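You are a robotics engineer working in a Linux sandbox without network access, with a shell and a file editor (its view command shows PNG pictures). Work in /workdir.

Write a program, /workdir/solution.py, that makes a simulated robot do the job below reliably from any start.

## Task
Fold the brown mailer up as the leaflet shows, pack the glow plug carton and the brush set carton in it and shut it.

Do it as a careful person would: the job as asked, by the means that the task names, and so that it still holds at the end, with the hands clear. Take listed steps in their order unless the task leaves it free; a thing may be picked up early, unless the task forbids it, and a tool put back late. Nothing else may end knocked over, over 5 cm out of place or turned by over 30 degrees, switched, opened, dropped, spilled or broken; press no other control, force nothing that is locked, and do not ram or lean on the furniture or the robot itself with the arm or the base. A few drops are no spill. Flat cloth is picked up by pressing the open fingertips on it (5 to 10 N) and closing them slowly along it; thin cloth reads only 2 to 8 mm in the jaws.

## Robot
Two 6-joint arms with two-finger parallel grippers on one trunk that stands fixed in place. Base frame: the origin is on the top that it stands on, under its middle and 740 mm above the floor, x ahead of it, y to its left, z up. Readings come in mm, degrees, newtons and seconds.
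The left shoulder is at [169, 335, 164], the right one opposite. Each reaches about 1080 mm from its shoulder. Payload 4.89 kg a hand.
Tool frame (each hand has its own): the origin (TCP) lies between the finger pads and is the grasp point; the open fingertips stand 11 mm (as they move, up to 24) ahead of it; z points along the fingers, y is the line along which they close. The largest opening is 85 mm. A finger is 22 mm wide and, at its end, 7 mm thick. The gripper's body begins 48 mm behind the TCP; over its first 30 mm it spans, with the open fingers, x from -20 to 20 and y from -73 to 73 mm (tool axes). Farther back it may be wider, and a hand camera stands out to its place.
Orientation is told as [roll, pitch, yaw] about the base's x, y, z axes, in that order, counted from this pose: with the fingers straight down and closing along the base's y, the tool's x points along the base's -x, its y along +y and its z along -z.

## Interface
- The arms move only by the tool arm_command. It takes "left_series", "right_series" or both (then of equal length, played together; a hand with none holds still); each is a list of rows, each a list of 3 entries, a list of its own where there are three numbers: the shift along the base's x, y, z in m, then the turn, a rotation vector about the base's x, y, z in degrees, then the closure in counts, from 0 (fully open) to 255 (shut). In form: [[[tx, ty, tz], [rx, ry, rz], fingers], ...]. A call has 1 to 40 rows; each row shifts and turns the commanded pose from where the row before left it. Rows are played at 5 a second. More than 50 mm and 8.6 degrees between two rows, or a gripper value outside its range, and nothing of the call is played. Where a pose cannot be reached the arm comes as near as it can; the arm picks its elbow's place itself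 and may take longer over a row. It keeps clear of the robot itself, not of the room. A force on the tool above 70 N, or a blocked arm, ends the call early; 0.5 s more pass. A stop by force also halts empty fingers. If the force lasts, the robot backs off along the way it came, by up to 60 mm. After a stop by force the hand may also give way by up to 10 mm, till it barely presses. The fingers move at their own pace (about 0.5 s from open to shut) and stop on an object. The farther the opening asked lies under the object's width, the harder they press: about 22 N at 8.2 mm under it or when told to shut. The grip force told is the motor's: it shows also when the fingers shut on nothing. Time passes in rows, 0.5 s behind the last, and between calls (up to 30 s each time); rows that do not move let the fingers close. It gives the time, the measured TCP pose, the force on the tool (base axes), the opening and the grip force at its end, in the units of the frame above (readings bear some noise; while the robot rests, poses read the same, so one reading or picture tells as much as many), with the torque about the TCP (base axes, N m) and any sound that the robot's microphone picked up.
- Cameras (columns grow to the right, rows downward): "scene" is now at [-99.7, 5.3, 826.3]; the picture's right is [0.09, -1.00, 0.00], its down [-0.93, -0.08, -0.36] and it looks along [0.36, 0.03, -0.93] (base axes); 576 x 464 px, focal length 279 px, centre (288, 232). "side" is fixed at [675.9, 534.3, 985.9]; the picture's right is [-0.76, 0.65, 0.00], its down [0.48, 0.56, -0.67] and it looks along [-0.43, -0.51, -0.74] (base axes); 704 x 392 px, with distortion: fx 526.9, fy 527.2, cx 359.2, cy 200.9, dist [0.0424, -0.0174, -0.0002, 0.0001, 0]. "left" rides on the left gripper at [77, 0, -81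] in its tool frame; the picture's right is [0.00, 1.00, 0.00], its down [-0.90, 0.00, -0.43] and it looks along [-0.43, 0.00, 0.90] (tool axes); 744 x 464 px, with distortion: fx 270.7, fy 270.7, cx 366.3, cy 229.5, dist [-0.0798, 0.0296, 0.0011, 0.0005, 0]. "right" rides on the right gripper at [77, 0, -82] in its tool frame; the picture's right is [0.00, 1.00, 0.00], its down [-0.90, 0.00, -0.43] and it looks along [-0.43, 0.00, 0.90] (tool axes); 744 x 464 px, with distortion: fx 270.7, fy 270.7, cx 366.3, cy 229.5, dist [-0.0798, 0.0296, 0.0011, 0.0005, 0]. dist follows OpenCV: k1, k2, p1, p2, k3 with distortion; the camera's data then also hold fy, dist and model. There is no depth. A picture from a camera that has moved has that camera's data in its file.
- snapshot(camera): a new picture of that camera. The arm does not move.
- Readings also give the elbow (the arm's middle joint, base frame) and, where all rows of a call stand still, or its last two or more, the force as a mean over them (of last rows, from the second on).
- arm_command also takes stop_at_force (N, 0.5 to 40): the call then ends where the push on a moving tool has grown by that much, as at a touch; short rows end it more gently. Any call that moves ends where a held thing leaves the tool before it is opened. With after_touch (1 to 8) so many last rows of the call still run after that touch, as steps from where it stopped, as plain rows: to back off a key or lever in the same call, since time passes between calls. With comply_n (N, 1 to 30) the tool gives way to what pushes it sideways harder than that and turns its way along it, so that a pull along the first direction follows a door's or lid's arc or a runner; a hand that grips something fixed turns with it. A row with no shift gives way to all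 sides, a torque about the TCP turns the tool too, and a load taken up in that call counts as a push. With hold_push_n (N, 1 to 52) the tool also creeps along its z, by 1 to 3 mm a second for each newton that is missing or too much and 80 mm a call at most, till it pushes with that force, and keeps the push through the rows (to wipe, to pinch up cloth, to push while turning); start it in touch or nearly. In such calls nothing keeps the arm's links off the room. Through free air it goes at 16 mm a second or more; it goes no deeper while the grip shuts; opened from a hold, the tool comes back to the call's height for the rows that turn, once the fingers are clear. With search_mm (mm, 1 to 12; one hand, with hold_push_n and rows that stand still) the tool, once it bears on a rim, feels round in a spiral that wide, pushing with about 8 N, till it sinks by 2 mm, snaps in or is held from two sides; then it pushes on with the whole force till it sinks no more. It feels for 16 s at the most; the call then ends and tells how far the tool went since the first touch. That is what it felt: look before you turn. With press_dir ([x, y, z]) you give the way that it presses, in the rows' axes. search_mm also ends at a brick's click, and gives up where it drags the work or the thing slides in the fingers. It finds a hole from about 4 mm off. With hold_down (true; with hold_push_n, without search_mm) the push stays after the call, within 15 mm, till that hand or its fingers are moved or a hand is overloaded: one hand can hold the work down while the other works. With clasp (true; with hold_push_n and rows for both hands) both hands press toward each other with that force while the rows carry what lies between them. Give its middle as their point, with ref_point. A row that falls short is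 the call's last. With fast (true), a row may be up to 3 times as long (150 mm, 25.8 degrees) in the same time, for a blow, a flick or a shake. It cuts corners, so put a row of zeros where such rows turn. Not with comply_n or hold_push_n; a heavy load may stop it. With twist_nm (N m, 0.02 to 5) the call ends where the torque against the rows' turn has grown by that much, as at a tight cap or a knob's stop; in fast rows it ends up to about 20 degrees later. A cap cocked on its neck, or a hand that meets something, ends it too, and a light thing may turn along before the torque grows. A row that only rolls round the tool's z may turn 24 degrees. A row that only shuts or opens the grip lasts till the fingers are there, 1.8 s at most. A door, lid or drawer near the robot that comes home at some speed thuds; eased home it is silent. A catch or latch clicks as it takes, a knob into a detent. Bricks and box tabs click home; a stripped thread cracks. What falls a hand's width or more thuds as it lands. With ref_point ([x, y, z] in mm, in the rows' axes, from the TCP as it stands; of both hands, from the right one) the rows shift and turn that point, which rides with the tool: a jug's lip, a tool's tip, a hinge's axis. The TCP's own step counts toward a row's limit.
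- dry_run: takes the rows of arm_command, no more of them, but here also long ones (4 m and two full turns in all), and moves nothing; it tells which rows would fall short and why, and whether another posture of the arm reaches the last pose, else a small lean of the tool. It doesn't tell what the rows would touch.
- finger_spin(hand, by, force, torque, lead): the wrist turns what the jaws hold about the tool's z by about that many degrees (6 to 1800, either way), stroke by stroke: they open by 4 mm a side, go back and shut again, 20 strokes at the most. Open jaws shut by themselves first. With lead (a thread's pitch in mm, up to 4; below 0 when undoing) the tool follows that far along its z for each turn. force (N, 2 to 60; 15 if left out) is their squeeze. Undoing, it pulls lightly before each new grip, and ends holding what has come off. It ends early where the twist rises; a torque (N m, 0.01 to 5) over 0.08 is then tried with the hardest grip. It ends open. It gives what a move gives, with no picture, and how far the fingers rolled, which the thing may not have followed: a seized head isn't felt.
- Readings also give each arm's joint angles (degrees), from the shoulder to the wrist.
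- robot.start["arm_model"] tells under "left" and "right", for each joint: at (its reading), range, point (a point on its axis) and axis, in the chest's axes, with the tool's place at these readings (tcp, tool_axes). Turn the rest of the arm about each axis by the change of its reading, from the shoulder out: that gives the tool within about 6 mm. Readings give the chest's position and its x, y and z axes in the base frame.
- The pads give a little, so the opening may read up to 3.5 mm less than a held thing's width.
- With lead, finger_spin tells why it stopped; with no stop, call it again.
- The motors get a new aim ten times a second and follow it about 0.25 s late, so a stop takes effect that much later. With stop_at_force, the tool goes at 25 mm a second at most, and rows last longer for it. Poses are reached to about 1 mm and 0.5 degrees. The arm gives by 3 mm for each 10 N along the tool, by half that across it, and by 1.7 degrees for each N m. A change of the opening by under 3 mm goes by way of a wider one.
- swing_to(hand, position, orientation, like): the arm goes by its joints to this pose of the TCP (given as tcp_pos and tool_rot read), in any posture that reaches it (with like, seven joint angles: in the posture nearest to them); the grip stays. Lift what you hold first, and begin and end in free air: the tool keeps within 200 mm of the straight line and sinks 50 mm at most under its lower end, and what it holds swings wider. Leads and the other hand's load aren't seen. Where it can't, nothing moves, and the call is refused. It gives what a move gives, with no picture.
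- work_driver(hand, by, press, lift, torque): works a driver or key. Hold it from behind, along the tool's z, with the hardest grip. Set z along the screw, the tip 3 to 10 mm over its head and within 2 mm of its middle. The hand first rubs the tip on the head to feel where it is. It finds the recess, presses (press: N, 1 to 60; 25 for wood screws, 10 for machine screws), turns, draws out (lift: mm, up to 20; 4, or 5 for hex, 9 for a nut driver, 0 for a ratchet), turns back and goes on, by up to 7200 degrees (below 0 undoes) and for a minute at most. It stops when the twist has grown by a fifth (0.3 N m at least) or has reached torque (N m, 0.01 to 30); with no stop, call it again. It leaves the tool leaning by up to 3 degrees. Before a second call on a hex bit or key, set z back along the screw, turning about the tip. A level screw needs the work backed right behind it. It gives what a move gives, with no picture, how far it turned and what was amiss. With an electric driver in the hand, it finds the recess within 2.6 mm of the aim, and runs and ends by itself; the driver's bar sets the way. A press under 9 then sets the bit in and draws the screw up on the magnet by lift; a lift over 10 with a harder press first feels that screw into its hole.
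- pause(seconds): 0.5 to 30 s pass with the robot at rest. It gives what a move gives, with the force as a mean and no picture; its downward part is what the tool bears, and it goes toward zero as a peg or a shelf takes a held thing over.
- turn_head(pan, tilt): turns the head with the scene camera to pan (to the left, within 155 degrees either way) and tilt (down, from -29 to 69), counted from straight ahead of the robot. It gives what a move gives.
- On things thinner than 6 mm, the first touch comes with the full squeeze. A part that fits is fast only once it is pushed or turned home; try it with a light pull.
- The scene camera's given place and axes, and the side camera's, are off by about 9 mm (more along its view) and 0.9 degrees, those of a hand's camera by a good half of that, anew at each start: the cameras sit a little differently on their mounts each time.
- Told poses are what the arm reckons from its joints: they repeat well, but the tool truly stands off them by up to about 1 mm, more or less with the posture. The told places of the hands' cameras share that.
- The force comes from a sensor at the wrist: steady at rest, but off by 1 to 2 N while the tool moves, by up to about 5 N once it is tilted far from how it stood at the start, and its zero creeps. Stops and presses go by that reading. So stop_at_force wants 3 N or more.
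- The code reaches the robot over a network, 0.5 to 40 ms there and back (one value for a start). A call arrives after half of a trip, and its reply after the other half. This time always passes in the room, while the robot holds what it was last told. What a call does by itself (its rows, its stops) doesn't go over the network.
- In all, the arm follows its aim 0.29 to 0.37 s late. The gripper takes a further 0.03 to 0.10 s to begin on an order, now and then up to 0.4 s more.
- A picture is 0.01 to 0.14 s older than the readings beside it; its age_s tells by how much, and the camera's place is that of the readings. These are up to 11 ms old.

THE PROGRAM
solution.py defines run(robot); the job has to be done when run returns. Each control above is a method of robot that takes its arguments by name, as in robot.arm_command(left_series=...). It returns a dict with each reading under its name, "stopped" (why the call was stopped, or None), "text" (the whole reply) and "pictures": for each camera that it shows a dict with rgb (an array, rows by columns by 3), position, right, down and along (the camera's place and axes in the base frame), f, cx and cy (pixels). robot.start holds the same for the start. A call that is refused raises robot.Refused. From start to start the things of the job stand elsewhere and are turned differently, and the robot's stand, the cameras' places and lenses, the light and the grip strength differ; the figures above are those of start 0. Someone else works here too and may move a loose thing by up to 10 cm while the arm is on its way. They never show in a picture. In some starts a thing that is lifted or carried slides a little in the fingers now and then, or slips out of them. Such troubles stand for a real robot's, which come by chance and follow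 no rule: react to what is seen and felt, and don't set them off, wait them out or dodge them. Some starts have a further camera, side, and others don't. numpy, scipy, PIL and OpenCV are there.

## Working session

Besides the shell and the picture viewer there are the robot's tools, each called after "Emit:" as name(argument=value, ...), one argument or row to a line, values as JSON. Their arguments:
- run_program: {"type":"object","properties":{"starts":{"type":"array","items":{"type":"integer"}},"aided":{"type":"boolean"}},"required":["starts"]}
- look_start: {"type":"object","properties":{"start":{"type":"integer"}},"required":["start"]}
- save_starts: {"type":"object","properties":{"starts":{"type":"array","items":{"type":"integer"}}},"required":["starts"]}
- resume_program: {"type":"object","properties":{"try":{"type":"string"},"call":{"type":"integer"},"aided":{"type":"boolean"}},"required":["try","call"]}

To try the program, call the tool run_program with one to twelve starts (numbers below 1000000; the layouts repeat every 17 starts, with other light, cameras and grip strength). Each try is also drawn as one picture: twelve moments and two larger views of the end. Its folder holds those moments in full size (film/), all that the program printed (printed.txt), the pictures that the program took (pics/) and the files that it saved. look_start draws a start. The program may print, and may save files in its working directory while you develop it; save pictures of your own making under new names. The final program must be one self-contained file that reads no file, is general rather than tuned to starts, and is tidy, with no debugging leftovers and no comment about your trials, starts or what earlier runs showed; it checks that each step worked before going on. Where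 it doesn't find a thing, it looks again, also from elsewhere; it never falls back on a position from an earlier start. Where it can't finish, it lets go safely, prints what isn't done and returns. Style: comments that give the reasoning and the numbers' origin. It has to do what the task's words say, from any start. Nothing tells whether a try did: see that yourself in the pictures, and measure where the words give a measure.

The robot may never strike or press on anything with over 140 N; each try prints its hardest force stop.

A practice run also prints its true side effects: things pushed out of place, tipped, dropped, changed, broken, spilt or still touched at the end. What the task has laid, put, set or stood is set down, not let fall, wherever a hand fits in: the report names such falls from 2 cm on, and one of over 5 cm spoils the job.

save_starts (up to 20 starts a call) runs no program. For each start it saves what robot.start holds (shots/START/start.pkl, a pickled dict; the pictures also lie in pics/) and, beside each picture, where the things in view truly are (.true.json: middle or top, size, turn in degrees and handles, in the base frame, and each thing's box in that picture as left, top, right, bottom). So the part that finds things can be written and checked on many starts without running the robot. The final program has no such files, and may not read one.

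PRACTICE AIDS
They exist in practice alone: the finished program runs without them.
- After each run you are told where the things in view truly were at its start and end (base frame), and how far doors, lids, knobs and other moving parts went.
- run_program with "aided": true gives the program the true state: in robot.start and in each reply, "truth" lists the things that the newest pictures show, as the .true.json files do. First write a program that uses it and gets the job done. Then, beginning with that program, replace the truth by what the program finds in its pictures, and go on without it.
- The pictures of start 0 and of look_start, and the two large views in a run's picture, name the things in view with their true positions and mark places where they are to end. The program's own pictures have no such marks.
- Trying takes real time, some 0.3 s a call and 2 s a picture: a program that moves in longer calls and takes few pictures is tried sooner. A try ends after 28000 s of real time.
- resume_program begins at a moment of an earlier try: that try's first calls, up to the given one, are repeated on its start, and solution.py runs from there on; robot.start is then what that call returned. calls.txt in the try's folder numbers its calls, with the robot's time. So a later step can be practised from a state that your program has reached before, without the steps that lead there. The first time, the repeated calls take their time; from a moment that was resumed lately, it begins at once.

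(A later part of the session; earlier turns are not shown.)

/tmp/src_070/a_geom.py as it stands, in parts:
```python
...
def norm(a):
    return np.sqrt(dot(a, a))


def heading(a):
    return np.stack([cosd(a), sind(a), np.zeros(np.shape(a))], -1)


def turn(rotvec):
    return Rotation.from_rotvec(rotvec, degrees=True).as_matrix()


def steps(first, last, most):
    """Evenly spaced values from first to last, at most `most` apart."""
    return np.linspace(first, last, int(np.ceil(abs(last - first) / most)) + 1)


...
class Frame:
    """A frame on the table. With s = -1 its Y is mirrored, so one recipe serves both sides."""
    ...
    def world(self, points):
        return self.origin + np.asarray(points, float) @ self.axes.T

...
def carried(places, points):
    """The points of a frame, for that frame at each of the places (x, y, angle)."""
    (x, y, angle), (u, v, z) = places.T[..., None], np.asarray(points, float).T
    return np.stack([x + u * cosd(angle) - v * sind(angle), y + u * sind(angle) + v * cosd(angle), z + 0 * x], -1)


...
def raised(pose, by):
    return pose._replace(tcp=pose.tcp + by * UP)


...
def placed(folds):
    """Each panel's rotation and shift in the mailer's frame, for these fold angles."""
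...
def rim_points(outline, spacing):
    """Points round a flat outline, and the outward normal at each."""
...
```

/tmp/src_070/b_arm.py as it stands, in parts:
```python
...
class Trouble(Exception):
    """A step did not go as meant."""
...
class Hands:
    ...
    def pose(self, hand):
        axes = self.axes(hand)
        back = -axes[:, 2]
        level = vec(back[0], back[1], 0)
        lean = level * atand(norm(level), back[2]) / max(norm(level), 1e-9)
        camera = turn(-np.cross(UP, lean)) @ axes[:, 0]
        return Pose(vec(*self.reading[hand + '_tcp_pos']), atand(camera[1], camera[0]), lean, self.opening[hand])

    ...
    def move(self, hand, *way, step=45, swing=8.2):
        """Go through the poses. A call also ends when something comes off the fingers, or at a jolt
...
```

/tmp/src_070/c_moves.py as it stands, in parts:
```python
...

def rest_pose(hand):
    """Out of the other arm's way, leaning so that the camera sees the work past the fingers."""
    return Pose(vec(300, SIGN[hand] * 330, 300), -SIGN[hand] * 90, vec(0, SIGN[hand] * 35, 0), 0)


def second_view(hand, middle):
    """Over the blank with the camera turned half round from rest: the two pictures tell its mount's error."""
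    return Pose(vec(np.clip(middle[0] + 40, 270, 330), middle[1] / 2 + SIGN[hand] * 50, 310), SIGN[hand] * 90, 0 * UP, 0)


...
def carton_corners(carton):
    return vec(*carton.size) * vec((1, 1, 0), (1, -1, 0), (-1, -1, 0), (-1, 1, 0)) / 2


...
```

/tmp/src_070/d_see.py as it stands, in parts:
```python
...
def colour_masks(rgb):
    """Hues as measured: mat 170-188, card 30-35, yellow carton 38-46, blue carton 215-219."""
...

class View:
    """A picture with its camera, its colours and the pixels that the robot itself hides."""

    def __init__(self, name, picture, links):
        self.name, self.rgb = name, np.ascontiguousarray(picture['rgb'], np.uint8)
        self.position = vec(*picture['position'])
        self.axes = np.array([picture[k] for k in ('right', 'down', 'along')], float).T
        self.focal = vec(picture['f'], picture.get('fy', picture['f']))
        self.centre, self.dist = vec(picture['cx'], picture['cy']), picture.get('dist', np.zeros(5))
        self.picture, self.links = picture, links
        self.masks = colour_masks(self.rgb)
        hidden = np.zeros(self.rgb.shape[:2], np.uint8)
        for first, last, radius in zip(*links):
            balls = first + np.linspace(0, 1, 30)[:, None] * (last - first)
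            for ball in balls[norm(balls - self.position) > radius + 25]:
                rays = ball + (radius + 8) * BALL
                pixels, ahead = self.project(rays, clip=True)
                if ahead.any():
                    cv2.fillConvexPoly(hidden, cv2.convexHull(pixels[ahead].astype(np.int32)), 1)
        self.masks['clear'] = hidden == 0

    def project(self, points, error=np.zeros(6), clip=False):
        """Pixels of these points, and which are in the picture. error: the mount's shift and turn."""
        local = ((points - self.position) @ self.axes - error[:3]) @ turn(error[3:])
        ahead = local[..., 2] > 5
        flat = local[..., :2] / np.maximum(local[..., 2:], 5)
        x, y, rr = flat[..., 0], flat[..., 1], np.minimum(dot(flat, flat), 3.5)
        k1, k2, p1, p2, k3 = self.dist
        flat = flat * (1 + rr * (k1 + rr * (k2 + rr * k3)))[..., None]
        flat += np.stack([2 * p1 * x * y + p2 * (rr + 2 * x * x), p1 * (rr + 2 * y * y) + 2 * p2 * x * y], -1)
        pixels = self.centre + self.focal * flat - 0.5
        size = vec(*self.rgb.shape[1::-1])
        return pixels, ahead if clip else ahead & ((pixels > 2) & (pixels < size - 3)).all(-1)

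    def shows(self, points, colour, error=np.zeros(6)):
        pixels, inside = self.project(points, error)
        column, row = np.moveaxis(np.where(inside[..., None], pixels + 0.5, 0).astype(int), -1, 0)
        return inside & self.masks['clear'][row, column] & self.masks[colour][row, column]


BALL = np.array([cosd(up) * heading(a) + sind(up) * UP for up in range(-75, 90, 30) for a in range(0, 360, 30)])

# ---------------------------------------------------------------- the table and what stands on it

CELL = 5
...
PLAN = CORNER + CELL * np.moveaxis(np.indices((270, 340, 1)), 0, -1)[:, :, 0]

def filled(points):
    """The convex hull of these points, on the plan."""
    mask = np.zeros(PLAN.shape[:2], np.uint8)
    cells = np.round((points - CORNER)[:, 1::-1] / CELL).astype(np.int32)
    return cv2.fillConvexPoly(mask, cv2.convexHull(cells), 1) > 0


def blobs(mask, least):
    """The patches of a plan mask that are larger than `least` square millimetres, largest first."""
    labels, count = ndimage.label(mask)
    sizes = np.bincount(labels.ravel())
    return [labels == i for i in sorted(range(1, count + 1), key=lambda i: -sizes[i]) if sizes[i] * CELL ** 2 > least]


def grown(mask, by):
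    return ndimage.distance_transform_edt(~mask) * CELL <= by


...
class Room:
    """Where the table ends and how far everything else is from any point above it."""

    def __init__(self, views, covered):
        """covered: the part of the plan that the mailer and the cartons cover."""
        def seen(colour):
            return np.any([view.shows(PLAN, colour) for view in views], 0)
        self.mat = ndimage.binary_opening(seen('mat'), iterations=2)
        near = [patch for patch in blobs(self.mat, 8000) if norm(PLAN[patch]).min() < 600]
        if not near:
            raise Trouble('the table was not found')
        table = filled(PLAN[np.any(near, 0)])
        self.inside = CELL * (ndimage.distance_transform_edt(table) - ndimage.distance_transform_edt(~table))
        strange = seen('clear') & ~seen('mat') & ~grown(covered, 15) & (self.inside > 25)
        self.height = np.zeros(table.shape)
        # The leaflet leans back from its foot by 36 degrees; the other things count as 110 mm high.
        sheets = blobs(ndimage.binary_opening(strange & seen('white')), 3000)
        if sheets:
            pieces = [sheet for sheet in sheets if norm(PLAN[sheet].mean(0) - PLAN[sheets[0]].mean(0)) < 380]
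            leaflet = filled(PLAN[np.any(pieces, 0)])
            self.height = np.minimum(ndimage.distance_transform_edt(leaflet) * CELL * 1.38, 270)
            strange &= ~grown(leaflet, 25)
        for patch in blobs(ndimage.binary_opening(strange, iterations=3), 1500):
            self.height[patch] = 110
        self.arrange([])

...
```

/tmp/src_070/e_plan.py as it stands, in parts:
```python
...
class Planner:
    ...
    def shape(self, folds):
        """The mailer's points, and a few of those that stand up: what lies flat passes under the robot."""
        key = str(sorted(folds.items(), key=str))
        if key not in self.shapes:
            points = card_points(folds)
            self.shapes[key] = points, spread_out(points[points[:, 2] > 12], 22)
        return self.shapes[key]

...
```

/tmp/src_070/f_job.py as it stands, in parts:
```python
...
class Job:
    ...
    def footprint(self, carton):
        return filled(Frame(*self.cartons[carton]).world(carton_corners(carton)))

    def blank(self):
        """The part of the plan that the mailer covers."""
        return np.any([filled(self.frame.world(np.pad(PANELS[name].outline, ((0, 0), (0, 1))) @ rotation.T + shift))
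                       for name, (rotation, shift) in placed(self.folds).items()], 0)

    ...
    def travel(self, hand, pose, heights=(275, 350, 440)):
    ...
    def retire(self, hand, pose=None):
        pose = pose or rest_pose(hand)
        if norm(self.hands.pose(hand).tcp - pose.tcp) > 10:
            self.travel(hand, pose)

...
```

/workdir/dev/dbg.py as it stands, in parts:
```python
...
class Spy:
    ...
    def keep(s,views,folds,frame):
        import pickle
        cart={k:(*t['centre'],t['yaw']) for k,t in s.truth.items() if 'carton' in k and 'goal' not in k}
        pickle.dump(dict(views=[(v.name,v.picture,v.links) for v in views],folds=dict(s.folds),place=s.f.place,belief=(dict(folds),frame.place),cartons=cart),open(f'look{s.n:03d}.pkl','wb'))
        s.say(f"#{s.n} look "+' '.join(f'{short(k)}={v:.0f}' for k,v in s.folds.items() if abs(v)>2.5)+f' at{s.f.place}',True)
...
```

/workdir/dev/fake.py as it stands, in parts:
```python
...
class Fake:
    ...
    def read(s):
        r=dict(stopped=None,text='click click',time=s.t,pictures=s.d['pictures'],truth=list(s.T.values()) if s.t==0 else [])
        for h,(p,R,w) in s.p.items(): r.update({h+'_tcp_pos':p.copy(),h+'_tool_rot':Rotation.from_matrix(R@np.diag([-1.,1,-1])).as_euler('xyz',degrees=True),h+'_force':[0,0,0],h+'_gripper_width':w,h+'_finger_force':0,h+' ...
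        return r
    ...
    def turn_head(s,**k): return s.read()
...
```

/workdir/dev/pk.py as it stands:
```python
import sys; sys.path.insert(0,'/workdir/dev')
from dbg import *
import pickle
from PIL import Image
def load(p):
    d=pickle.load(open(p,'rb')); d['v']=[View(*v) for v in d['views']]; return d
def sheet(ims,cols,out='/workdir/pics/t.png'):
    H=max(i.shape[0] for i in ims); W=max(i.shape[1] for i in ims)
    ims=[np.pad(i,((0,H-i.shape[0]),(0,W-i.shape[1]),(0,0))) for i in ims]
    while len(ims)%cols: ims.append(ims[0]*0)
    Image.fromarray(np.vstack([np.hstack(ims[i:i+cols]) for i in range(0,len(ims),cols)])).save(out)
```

```bash
cd /workdir; python3 - <<'EOF'
import re
s=open('src/c_moves.py').read()
a=s.index('def rest_pose'); b=s.index('def second_view')
s=s[:a]+'''def rest_pose(hand):
    """Out of the other arm's way, looking back at the work: the mat, not the brown floor, is then behind it."""
    return Pose(vec(410, SIGN[hand] * 320, 335), -SIGN[hand] * 120, 50 * heading(SIGN[hand] * 60), 0)


'''+s[b:]
open('src/c_moves.py','w').write(s)

s=open('src/d_see.py').read()
a=s.index('class View'); b=s.index('BALL = ')
s=s[:a]+'''class View:
    """A picture with its camera, its colours and how far away the robot's own links are in it."""

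    def __init__(self, name, picture, links, error=np.zeros(6)):
        """error: the shift and turn by which the camera truly sits off its told place."""
        self.name, self.error, rgb = name, error, np.ascontiguousarray(picture['rgb'], np.uint8)
        self.position = vec(*picture['position'])
        self.axes = np.array([picture[k] for k in ('right', 'down', 'along')], float).T
        self.focal = vec(picture['f'], picture.get('fy', picture['f']))
        self.centre, self.dist = vec(picture['cx'], picture['cy']), picture.get('dist', np.zeros(5))
        self.picture, self.links, self.rgb = picture, links, rgb
        self.masks = colour_masks(rgb)
        # Red minus blue falls at the card's edge, whatever is behind it.
        self.warmth = cv2.GaussianBlur(rgb[..., 0].astype(np.float32) - rgb[..., 2], (0, 0), 0.7)
        self.depth = np.full(rgb.shape[:2], np.inf, np.float32)
        balls = [(norm(ball - self.position) - radius, ball, radius)
                 for first, last, radius in zip(*links) for ball in np.linspace(first, last, 30)]
        for distance, ball, radius in sorted(balls, key=lambda ball: -ball[0]):
            pixels, ahead = self.project(ball + (radius + 8) * BALL, clip=True)
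            if distance > 25 and ahead.any():
                cv2.fillConvexPoly(self.depth, cv2.convexHull(pixels[ahead].astype(np.int32)), float(distance))
        clear = self.masks['clear'] = np.isinf(self.depth)
        # For or against the mailer being in a pixel. Beyond the mat, brown may as well be the floor.
        mat = cv2.findNonZero(ndimage.binary_opening(self.masks['mat'] & clear, iterations=3).astype(np.uint8))
        table = np.full(rgb.shape[:2], 0.1, np.float32)
        if mat is not None:
            cv2.fillConvexPoly(table, cv2.convexHull(mat), 1)
        self.evidence = np.where(self.masks['card'], table, -1) * (clear & ~self.masks['yellow'] & ~self.masks['blue'])

    def project(self, points, clip=False):
        """Pixels of these points, and which are in the picture."""
        local = ((points - self.position) @ self.axes - self.error[:3]) @ turn(self.error[3:])
        ahead = local[..., 2] > 5
        flat = local[..., :2] / np.maximum(local[..., 2:], 5)
        x, y, rr = flat[..., 0], flat[..., 1], np.minimum(dot(flat, flat), 3.5)
        k1, k2, p1, p2, k3 = self.dist
        flat = flat * (1 + rr * (k1 + rr * (k2 + rr * k3)))[..., None]
        flat += np.stack([2 * p1 * x * y + p2 * (rr + 2 * x * x), p1 * (rr + 2 * y * y) + 2 * p2 * x * y], -1)
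        pixels = self.centre + self.focal * flat - 0.5
        size = vec(*self.depth.shape[::-1])
        return pixels, ahead if clip else ahead & ((pixels > 2) & (pixels < size - 3)).all(-1)

    def under(self, image, points):
        """The image's values where these points show; 0 for those outside it."""
        pixels, inside = self.project(points)
        return sample(image, pixels) * inside

    def shows(self, points, colour):
        return self.under(self.masks[colour] & self.masks['clear'], points)


def sample(image, pixels):
    return image[tuple(np.clip(pixels[..., i] + 0.5, 0, image.shape[1 - i] - 1).astype(int) for i in (1, 0))]


'''+s[b:]
a=s.index('# ---------------------------------------------------------------- the table and')
s=s[:a]+'''
# ---------------------------------------------------------------- fitting the mailer's model to pictures
# A state is the mailer's place, then its fold angles, then each camera's error.

FOLDS = list(PANELS)[1:]
CAMERAS = ('scene', *HANDS)
RIMS = [rim_points(panel.outline, 7) for panel in PANELS.values()]
OWNER = np.concatenate([[i] * len(rim[0]) for i, rim in enumerate(RIMS)])
RIM, OUTWARD = (np.vstack(part) for part in zip(*RIMS))
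# For each rim point: on the card's two faces, and 1 mm farther along the rim.
RIM_MARKS = np.stack([RIM, RIM + CARD * UP, RIM + np.cross(UP, OUTWARD)])


def on_panels(place, folds, points):
    """Where points that belong to the rim points' panels are on the table."""
    rotation, shift = (np.array(part)[OWNER] for part in zip(*placed(folds).values()))
    return Frame(*place).world(np.einsum('nij,...nj->...ni', rotation, points) + shift)


def silhouette(view, marks):
    mask = np.zeros(view.depth.shape, np.uint8)
    pixels = np.clip(view.project(marks[:2])[0] * 8, -2e4, 2e4).astype(np.int32)
    for i in range(len(PANELS)):
        cv2.fillConvexPoly(mask, cv2.convexHull(pixels[:, OWNER == i].reshape(-1, 2)), 1, shift=3)
    return mask


def support(views, place, folds):
    """The card-coloured area within the model's outline, less all other area there (square cm)."""
    marks = on_panels(place, folds, RIM_MARKS)
    return sum(view.evidence[silhouette(view, marks) > 0].sum() * (norm(marks[0].mean(0) - view.position) / view.focal[0]) ** 2
               for view in views) / 100


def searched(views, place, folds, reach, swing):
    """The place within reach and swing of the given one that puts most of the card on its colour."""
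    points = on_panels(np.zeros(3), folds, RIM - 5 * OUTWARD)[::4]
    for spacing in (12, 4):
        shifts = steps(-reach, reach, spacing)
        tried = [place + np.array(list(itertools.product(shifts, shifts, [a]))) for a in steps(-swing, swing, spacing / 2)]
        scores = [sum(view.under(view.evidence, carried(places, points)).sum(1) for view in views) for places in tried]
        place, reach, swing = np.vstack(tried)[np.argmax(scores)], spacing, spacing / 2
    return place


def edges(view, marks, reach):
    """For the rim points on the model's outline, the card's edge within reach (pixels) in the picture:
    each point's face and number, its outward normal, and how far out the edge is on that normal."""
    pixels, inside = view.project(marks)
    along = pixels[2] - pixels[0]
    normal = along[:, ::-1] * (1, -1) / np.maximum(norm(along), 1e-6)[:, None]
    mask, distance = silhouette(view, marks), norm(marks[0] - view.position)
    normal *= np.where(sample(mask, pixels[0] + 4 * normal), -1, 1)[:, None]
    face = (dot(pixels[1] - pixels[0], normal) > 0).astype(int)
    start = pixels[face, np.arange(len(face))]
    free = ~sample(mask, start + vec(1.6, 3, 5)[:, None, None] * normal).any(0)
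    index = np.flatnonzero(free & inside[0] & (norm(along) > 0.2 * view.focal[0] / distance))
    start, normal = start[index], normal[index]
    offsets = steps(-reach - 1, reach + 1, 0.25)
    lines = start[:, None] + offsets[:, None] * normal[:, None]
    profile = ndimage.map_coordinates(view.warmth, np.moveaxis(lines, 2, 0)[::-1], order=1, mode='nearest')
    fall = profile[:, :-8] - profile[:, 8:]
    best = np.argmax(fall, 1)
    found = start + offsets[4 + best, None] * normal
    inner, outer = found - 2.5 * normal, found + 2.5 * normal
    good = (fall.max(1) > 14) & (abs(offsets[4 + best]) < reach) & (sample(view.depth, found) > distance[index])
    good &= sample(view.masks['card'], inner) & ~sample(view.masks['card'], outer)
    return face[index][good], index[good], normal[good], dot(found, normal)[good]


def fitted(views, state, spread):
    """Gauss-Newton on the outline's edges; spread is how far each figure may be off the given one.
    Returns the state, how far off it may still be, and the share of the edges that it explains."""
    def marks(state):
        for view in views:
            view.error = state[-18:].reshape(3, 6)[CAMERAS.index(view.name)]
        return on_panels(state[:3], dict(zip(FOLDS, state[3:])), RIM_MARKS)

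    def misses(state):
        points = marks(state)
        return np.concatenate([dot(view.project(points[face, index])[0], normal) - out
                               for view, (face, index, normal, out) in zip(views, found)])
    free, given = np.eye(len(state))[spread > 0], state
    for reach in (10, 7, 5, 4, 3, 3):
        points = marks(state)
        found = [edges(view, points, reach) for view in views]
        for _ in range(2):
            miss = misses(state)
            slopes = np.array([(misses(state + 0.05 * unit) - miss) / 0.05 for unit in free])
            weighted, prior = slopes / (1 + (4 * miss / reach) ** 2), (free @ spread) ** -2.0
            inverse = np.linalg.inv(weighted @ slopes.T + np.diag(prior))
            state = state - inverse @ (weighted @ miss + prior * (free @ (state - given))) @ free
    return state, np.sqrt(inverse.diagonal()) @ free, int((abs(misses(state)) < 1).sum())


'''+s[a:]
open('src/d_see.py','w').write(s)
EOF
cat >> dev/pk.py <<'EOF'
import dbg
def overlay(v,state,scale=1,crop=None):
    m=on_panels(state[:3],dict(zip(FOLDS,state[3:])),RIM_MARKS)
    im=cv2.resize(v.rgb,None,fx=scale,fy=scale,interpolation=cv2.INTER_CUBIC)
    px=v.project(m)[0]
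    for p in px[1]: cv2.circle(im,tuple(((p+.5)*scale).astype(int).tolist()),0,(0,0,255),-1)
    face,idx,n,out=edges(v,m,3)
    st=px[face,idx]; miss=out-dot(st,n)
    for p,k,e in zip(st,n,miss): cv2.circle(im,tuple(((p+e*k+.5)*scale).astype(int).tolist()),1,(0,255,0) if abs(e)<1 else (255,0,0),-1)
    c=v.project(m[0].mean(0))[0]*scale
    if crop:
        x0=int(np.clip(c[0]-crop[0]/2,0,im.shape[1]-crop[0])); y0=int(np.clip(c[1]-crop[1]/2,0,im.shape[0]-crop[1])); im=im[y0:y0+crop[1],x0:x0+crop[0]]
    return im
EOF
cat > /tmp/a.py <<'EOF'
exec(open('/workdir/dev/pk.py').read())
for run in sorted(glob.glob('/workdir/runs/070_start*'))+sorted(glob.glob('/workdir/runs/068_start*')):
    d=load(sorted(glob.glob(run+'/look*.pkl'))[0]); V=d['v']; t=time.time()
    p=searched(V[:4],vec(230,0,0),{},130,180); t1=time.time()
    st=np.concatenate([p,np.zeros(34)]); sp=np.concatenate([[20,20,10],np.zeros(16),[5,5,9,.5,.5,.5],[3,3,4,.3,.3,.3]*2])
    st,sd,n=fitted(V,st,sp)
    print(run[-11:],d['place'],p,st[:3],sd[:3],n,f'{t1-t:.1f} {time.time()-t1:.1f}'); print('    ',np.round(st[-18:],2).tolist())
sheet([overlay(v,st,2,(700,600)) for v in V[2:]],2)
EOF
time python3 /tmp/a.py
```

```text
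/070_start0 [277.  49. 170.] [273.3  43.3 168. ] [275.7  48.5 169.2] [0.1 0.1 0.1] 1016 3.0 0.4
     [-2.57, 0.2, 16.25, 0.23, 0.09, -0.54, 1.52, -3.28, 6.71, -0.12, 0.08, 0.94, -1.09, -3.88, 5.39, 0.3, 0.46, -0.31]
070_start12 [168.  50. -11.] [174.9  55.3 -12. ] [169.6  50.4 -11. ] [0.1 0.2 0.1] 1155 2.4 0.4
     [0.74, 0.99, 10.55, -0.4, 0.2, 0.0, 2.08, -4.84, 6.99, -0.3, -0.14, 0.52, 1.46, -0.36, -5.74, 0.01, 0.03, 0.05]
070_start14 [ 119. -154.  -13.] [ 206.2 -122.2 -120. ] [ 196.3 -128.4 -118.3] [0.7 0.6 0.3] 77 2.4 0.3
     [2.1, 3.36, 10.42, -0.71, 0.06, -0.45, 2.95, -1.08, 2.48, -0.02, 0.15, 0.22, 2.63, -3.98, 5.05, 0.18, 0.12, -0.05]
/070_start4 [242.  14. 204.] [ 237.8    7.8 -156. ] [ 241.5   14.2 -155.8] [0.1 0.1 0.1] 1125 2.5 0.4
     [-4.86, -0.89, 6.17, -0.05, -0.24, 0.53, -3.28, -1.03, 10.79, 0.23, -0.04, 0.0, 0.15, -2.08, 2.95, 0.36, 0.02, 0.32]
/068_start0 [277.  49. 170.] [273.3  43.3 168. ] [275.7  48.6 169.2] [0.1 0.1 0.1] 1010 2.4 0.4
     [-2.56, 0.79, 16.07, 0.27, 0.09, -0.56, 1.47, -3.34, 6.62, -0.13, 0.1, 0.94, -1.15, -4.31, 5.39, 0.26, 0.45, -0.32]
068_start12 [168.  50. -11.] [174.9  55.3 -12. ] [169.5  50.2 -10.9] [0.1 0.2 0.1] 1139 2.4 0.4
     [1.08, 0.69, 10.62, -0.42, 0.18, -0.08, 2.04, -5.42, 6.91, -0.39, -0.12, 0.42, 1.9, -0.86, -5.86, -0.01, 0.03, -0.1]
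068_start14 [ 119. -154.  -13.] [ 210.2 -110.2 -122. ] [ 204.3 -107.  -121.7] [0.7 0.6 0.3] 66 2.3 0.3
     [-4.57, 3.46, 5.18, -0.59, -0.65, 0.16, -2.22, 2.26, 4.94, -0.17, -0.1, -0.05, -1.42, 3.04, 6.99, -0.34, -0.21, -0.13]
/068_start4 [242.  14. 204.] [ 241.8    8.  -156. ] [ 241.6   14.2 -155.7] [0.1 0.1 0.1] 1131 2.4 0.4
     [-4.76, -0.89, 6.28, -0.05, -0.25, 0.5, -3.24, -0.98, 10.8, 0.26, -0.05, -0.03, -0.15, -1.87, 3.07, 0.41, 0.05, 0.34]
real	0m26.900s
user	0m26.359s
sys	0m0.707s
```

View /workdir/pics/t.png

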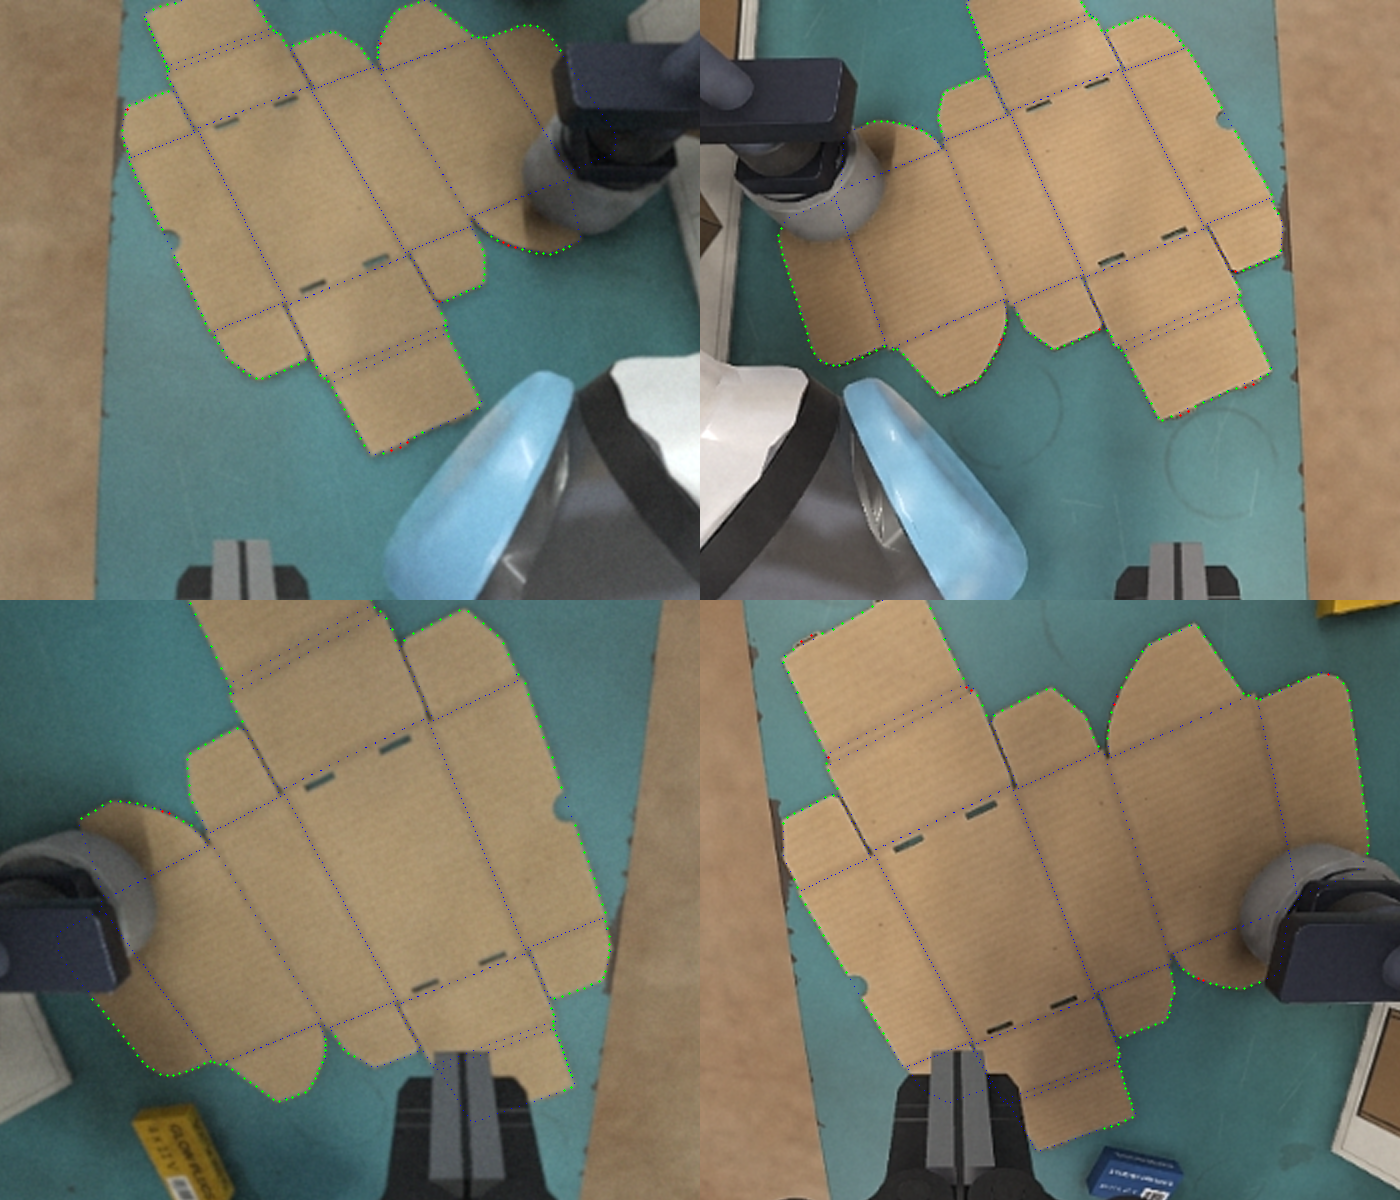

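```bash
cd /workdir; python3 - <<'EOF'
s=open('src/d_see.py').read()
a=s.index("        # For or against the mailer being"); b=s.index("    def project(")
s=s[:a]+'''        # For or against a thing being in a pixel. Beyond the mat, brown may as well be the floor.
        masks = self.masks
        mat = cv2.findNonZero(ndimage.binary_opening(masks['mat'] & clear, iterations=3).astype(np.uint8))
        table = np.full(rgb.shape[:2], 0.1, np.float32)
        if mat is not None:
            cv2.fillConvexPoly(table, cv2.convexHull(mat), 1)
        self.evidence = {'card': np.where(masks['card'], table, -1) * (clear & ~masks['yellow'] & ~masks['blue'])}
        for colour in ('yellow', 'blue'):
            printed = np.select([masks[colour], masks['mat'] | masks['card']], [1, -1], 0.3) * clear
            self.evidence[colour] = cv2.GaussianBlur(printed.astype(np.float32), (0, 0), 1)

'''+s[b:]
s=s.replace("view.evidence[silhouette","view.evidence['card'][silhouette")
a=s.index("def searched("); b=s.index("def edges(")
s=s[:a]+'''def searched(views, colour, points, place, reach, swing, spacings):
    """The place within reach and swing of the given one that puts most of the points on the colour,
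    and the mean evidence for it."""
    for spacing in spacings:
        shifts = steps(-reach, reach, spacing)
        tried = [place + np.array(list(itertools.product(shifts, shifts, [a]))) for a in steps(-swing, swing, spacing / 2)]
        scores = np.array([sum(view.under(view.evidence[colour], carried(places, points)).mean(1) for view in views) for places in tried])
        place, reach, swing = np.vstack(tried)[scores.argmax()], spacing, spacing
    return place, scores.max()


def mailer_near(views, place, folds, reach, swing):
    return searched(views, 'card', on_panels(np.zeros(3), folds, RIM - 5 * OUTWARD)[::4], place, reach, swing, (12, 4))[0]


def carton_in(views, carton, table):
    """The carton's place, or None. Of the patches of its colour on the table, the one that best fills
    its outline and does not reach beyond it."""
    size, found = vec(*carton.size), []
    rim, outward = rim_points(carton_corners(carton)[:, :2], 12)
    hull = np.vstack([rim - outward, rim - outward + size * UP, rim / 2 + size * UP])
    for patch in blobs(np.any([view.shows(PLAN + size * UP, carton.colour) for view in views], 0) & table, 500)[:4]:
        place, score = searched(views, carton.colour, hull, PLAN[patch].mean(0), 42, 90, (14, 5, 1.5))
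        filling, beyond = (max(view.shows(carried(place[None], points), carton.colour).mean() for view in views)
                           for points in (0.7 * rim + size * UP, rim + 30 * outward))
        if filling > 0.25 and beyond < 0.25 and score > 0.25:
            found.append((score, place))
    return max(found, key=lambda one: one[0])[1] if found else None


'''+s[b:]
a=s.index("    def __init__(self, views, covered):"); b=s.index("        strange = seen('clear')")
s=s[:a]+'''    def __init__(self, views):
        self.mat = ndimage.binary_opening(seen(views, 'mat'), iterations=2)
        near = [patch for patch in blobs(self.mat, 8000) if norm(PLAN[patch]).min() < 600]
        if not near:
            raise Trouble('the table was not found')
        table = filled(PLAN[np.any(near, 0)])
        self.inside = CELL * (ndimage.distance_transform_edt(table) - ndimage.distance_transform_edt(~table))
        self.height = np.zeros(table.shape)

    def furnish(self, views, covered):
        """covered: the part of the plan that the mailer and the cartons cover."""
'''+s[b:]
s=s.replace("""        strange = seen('clear') & ~seen('mat') & ~grown(covered, 15) & (self.inside > 25)
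        self.height = np.zeros(table.shape)
""","""        strange = seen(views, 'clear') & ~seen(views, 'mat') & ~grown(covered, 15) & (self.inside > 25)
""").replace("strange & seen('white')","strange & seen(views, 'white')")
s=s.replace('''def filled(points):''','''def seen(views, colour):
    return np.any([view.shows(PLAN, colour) for view in views], 0)


def filled(points):''')
open('src/d_see.py','w').write(s)
EOF
cat > solution.py <<'EOF'
import sys; sys.path.insert(0,'/workdir/dev')
from dbg import *
def run(robot):
    robot=Spy(robot); j=Job(robot); self=j
    self.robot.turn_head(pan=0, tilt=69)
    views = [self.view('scene')]
    for hand in HANDS:
        here = self.hands.pose(hand)
        self.hands.move(hand, here._replace(tcp=vec(*here.tcp[:2], 380)))
    for hand in sorted(HANDS, key=lambda h: -SIGN[h] * self.hands.pose(h).tcp[1]):
        self.hands.move(hand, raised(rest_pose(hand), 50), rest_pose(hand))
    views += [self.view(camera) for camera in ('scene', *HANDS)]
    self.frame = self.robot.f
    self.cartons = {c: vec(*self.robot.truth[c.name]['centre'][:2], self.robot.truth[c.name]['yaw']) for c in CARTONS}
    room=Room(views); room.furnish(views, np.any([self.blank()] + [self.footprint(c) for c in self.cartons], 0))
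    self.planner = Planner(room)
    for hand in HANDS:
        self.travel(hand, second_view(hand, self.frame.world((60, 0, 0))), (310, 380))
        views.append(self.view(hand))
        self.retire(hand)
    self.robot.keep(views, self.folds, self.frame)
EOF
```

```text
(no output)
```

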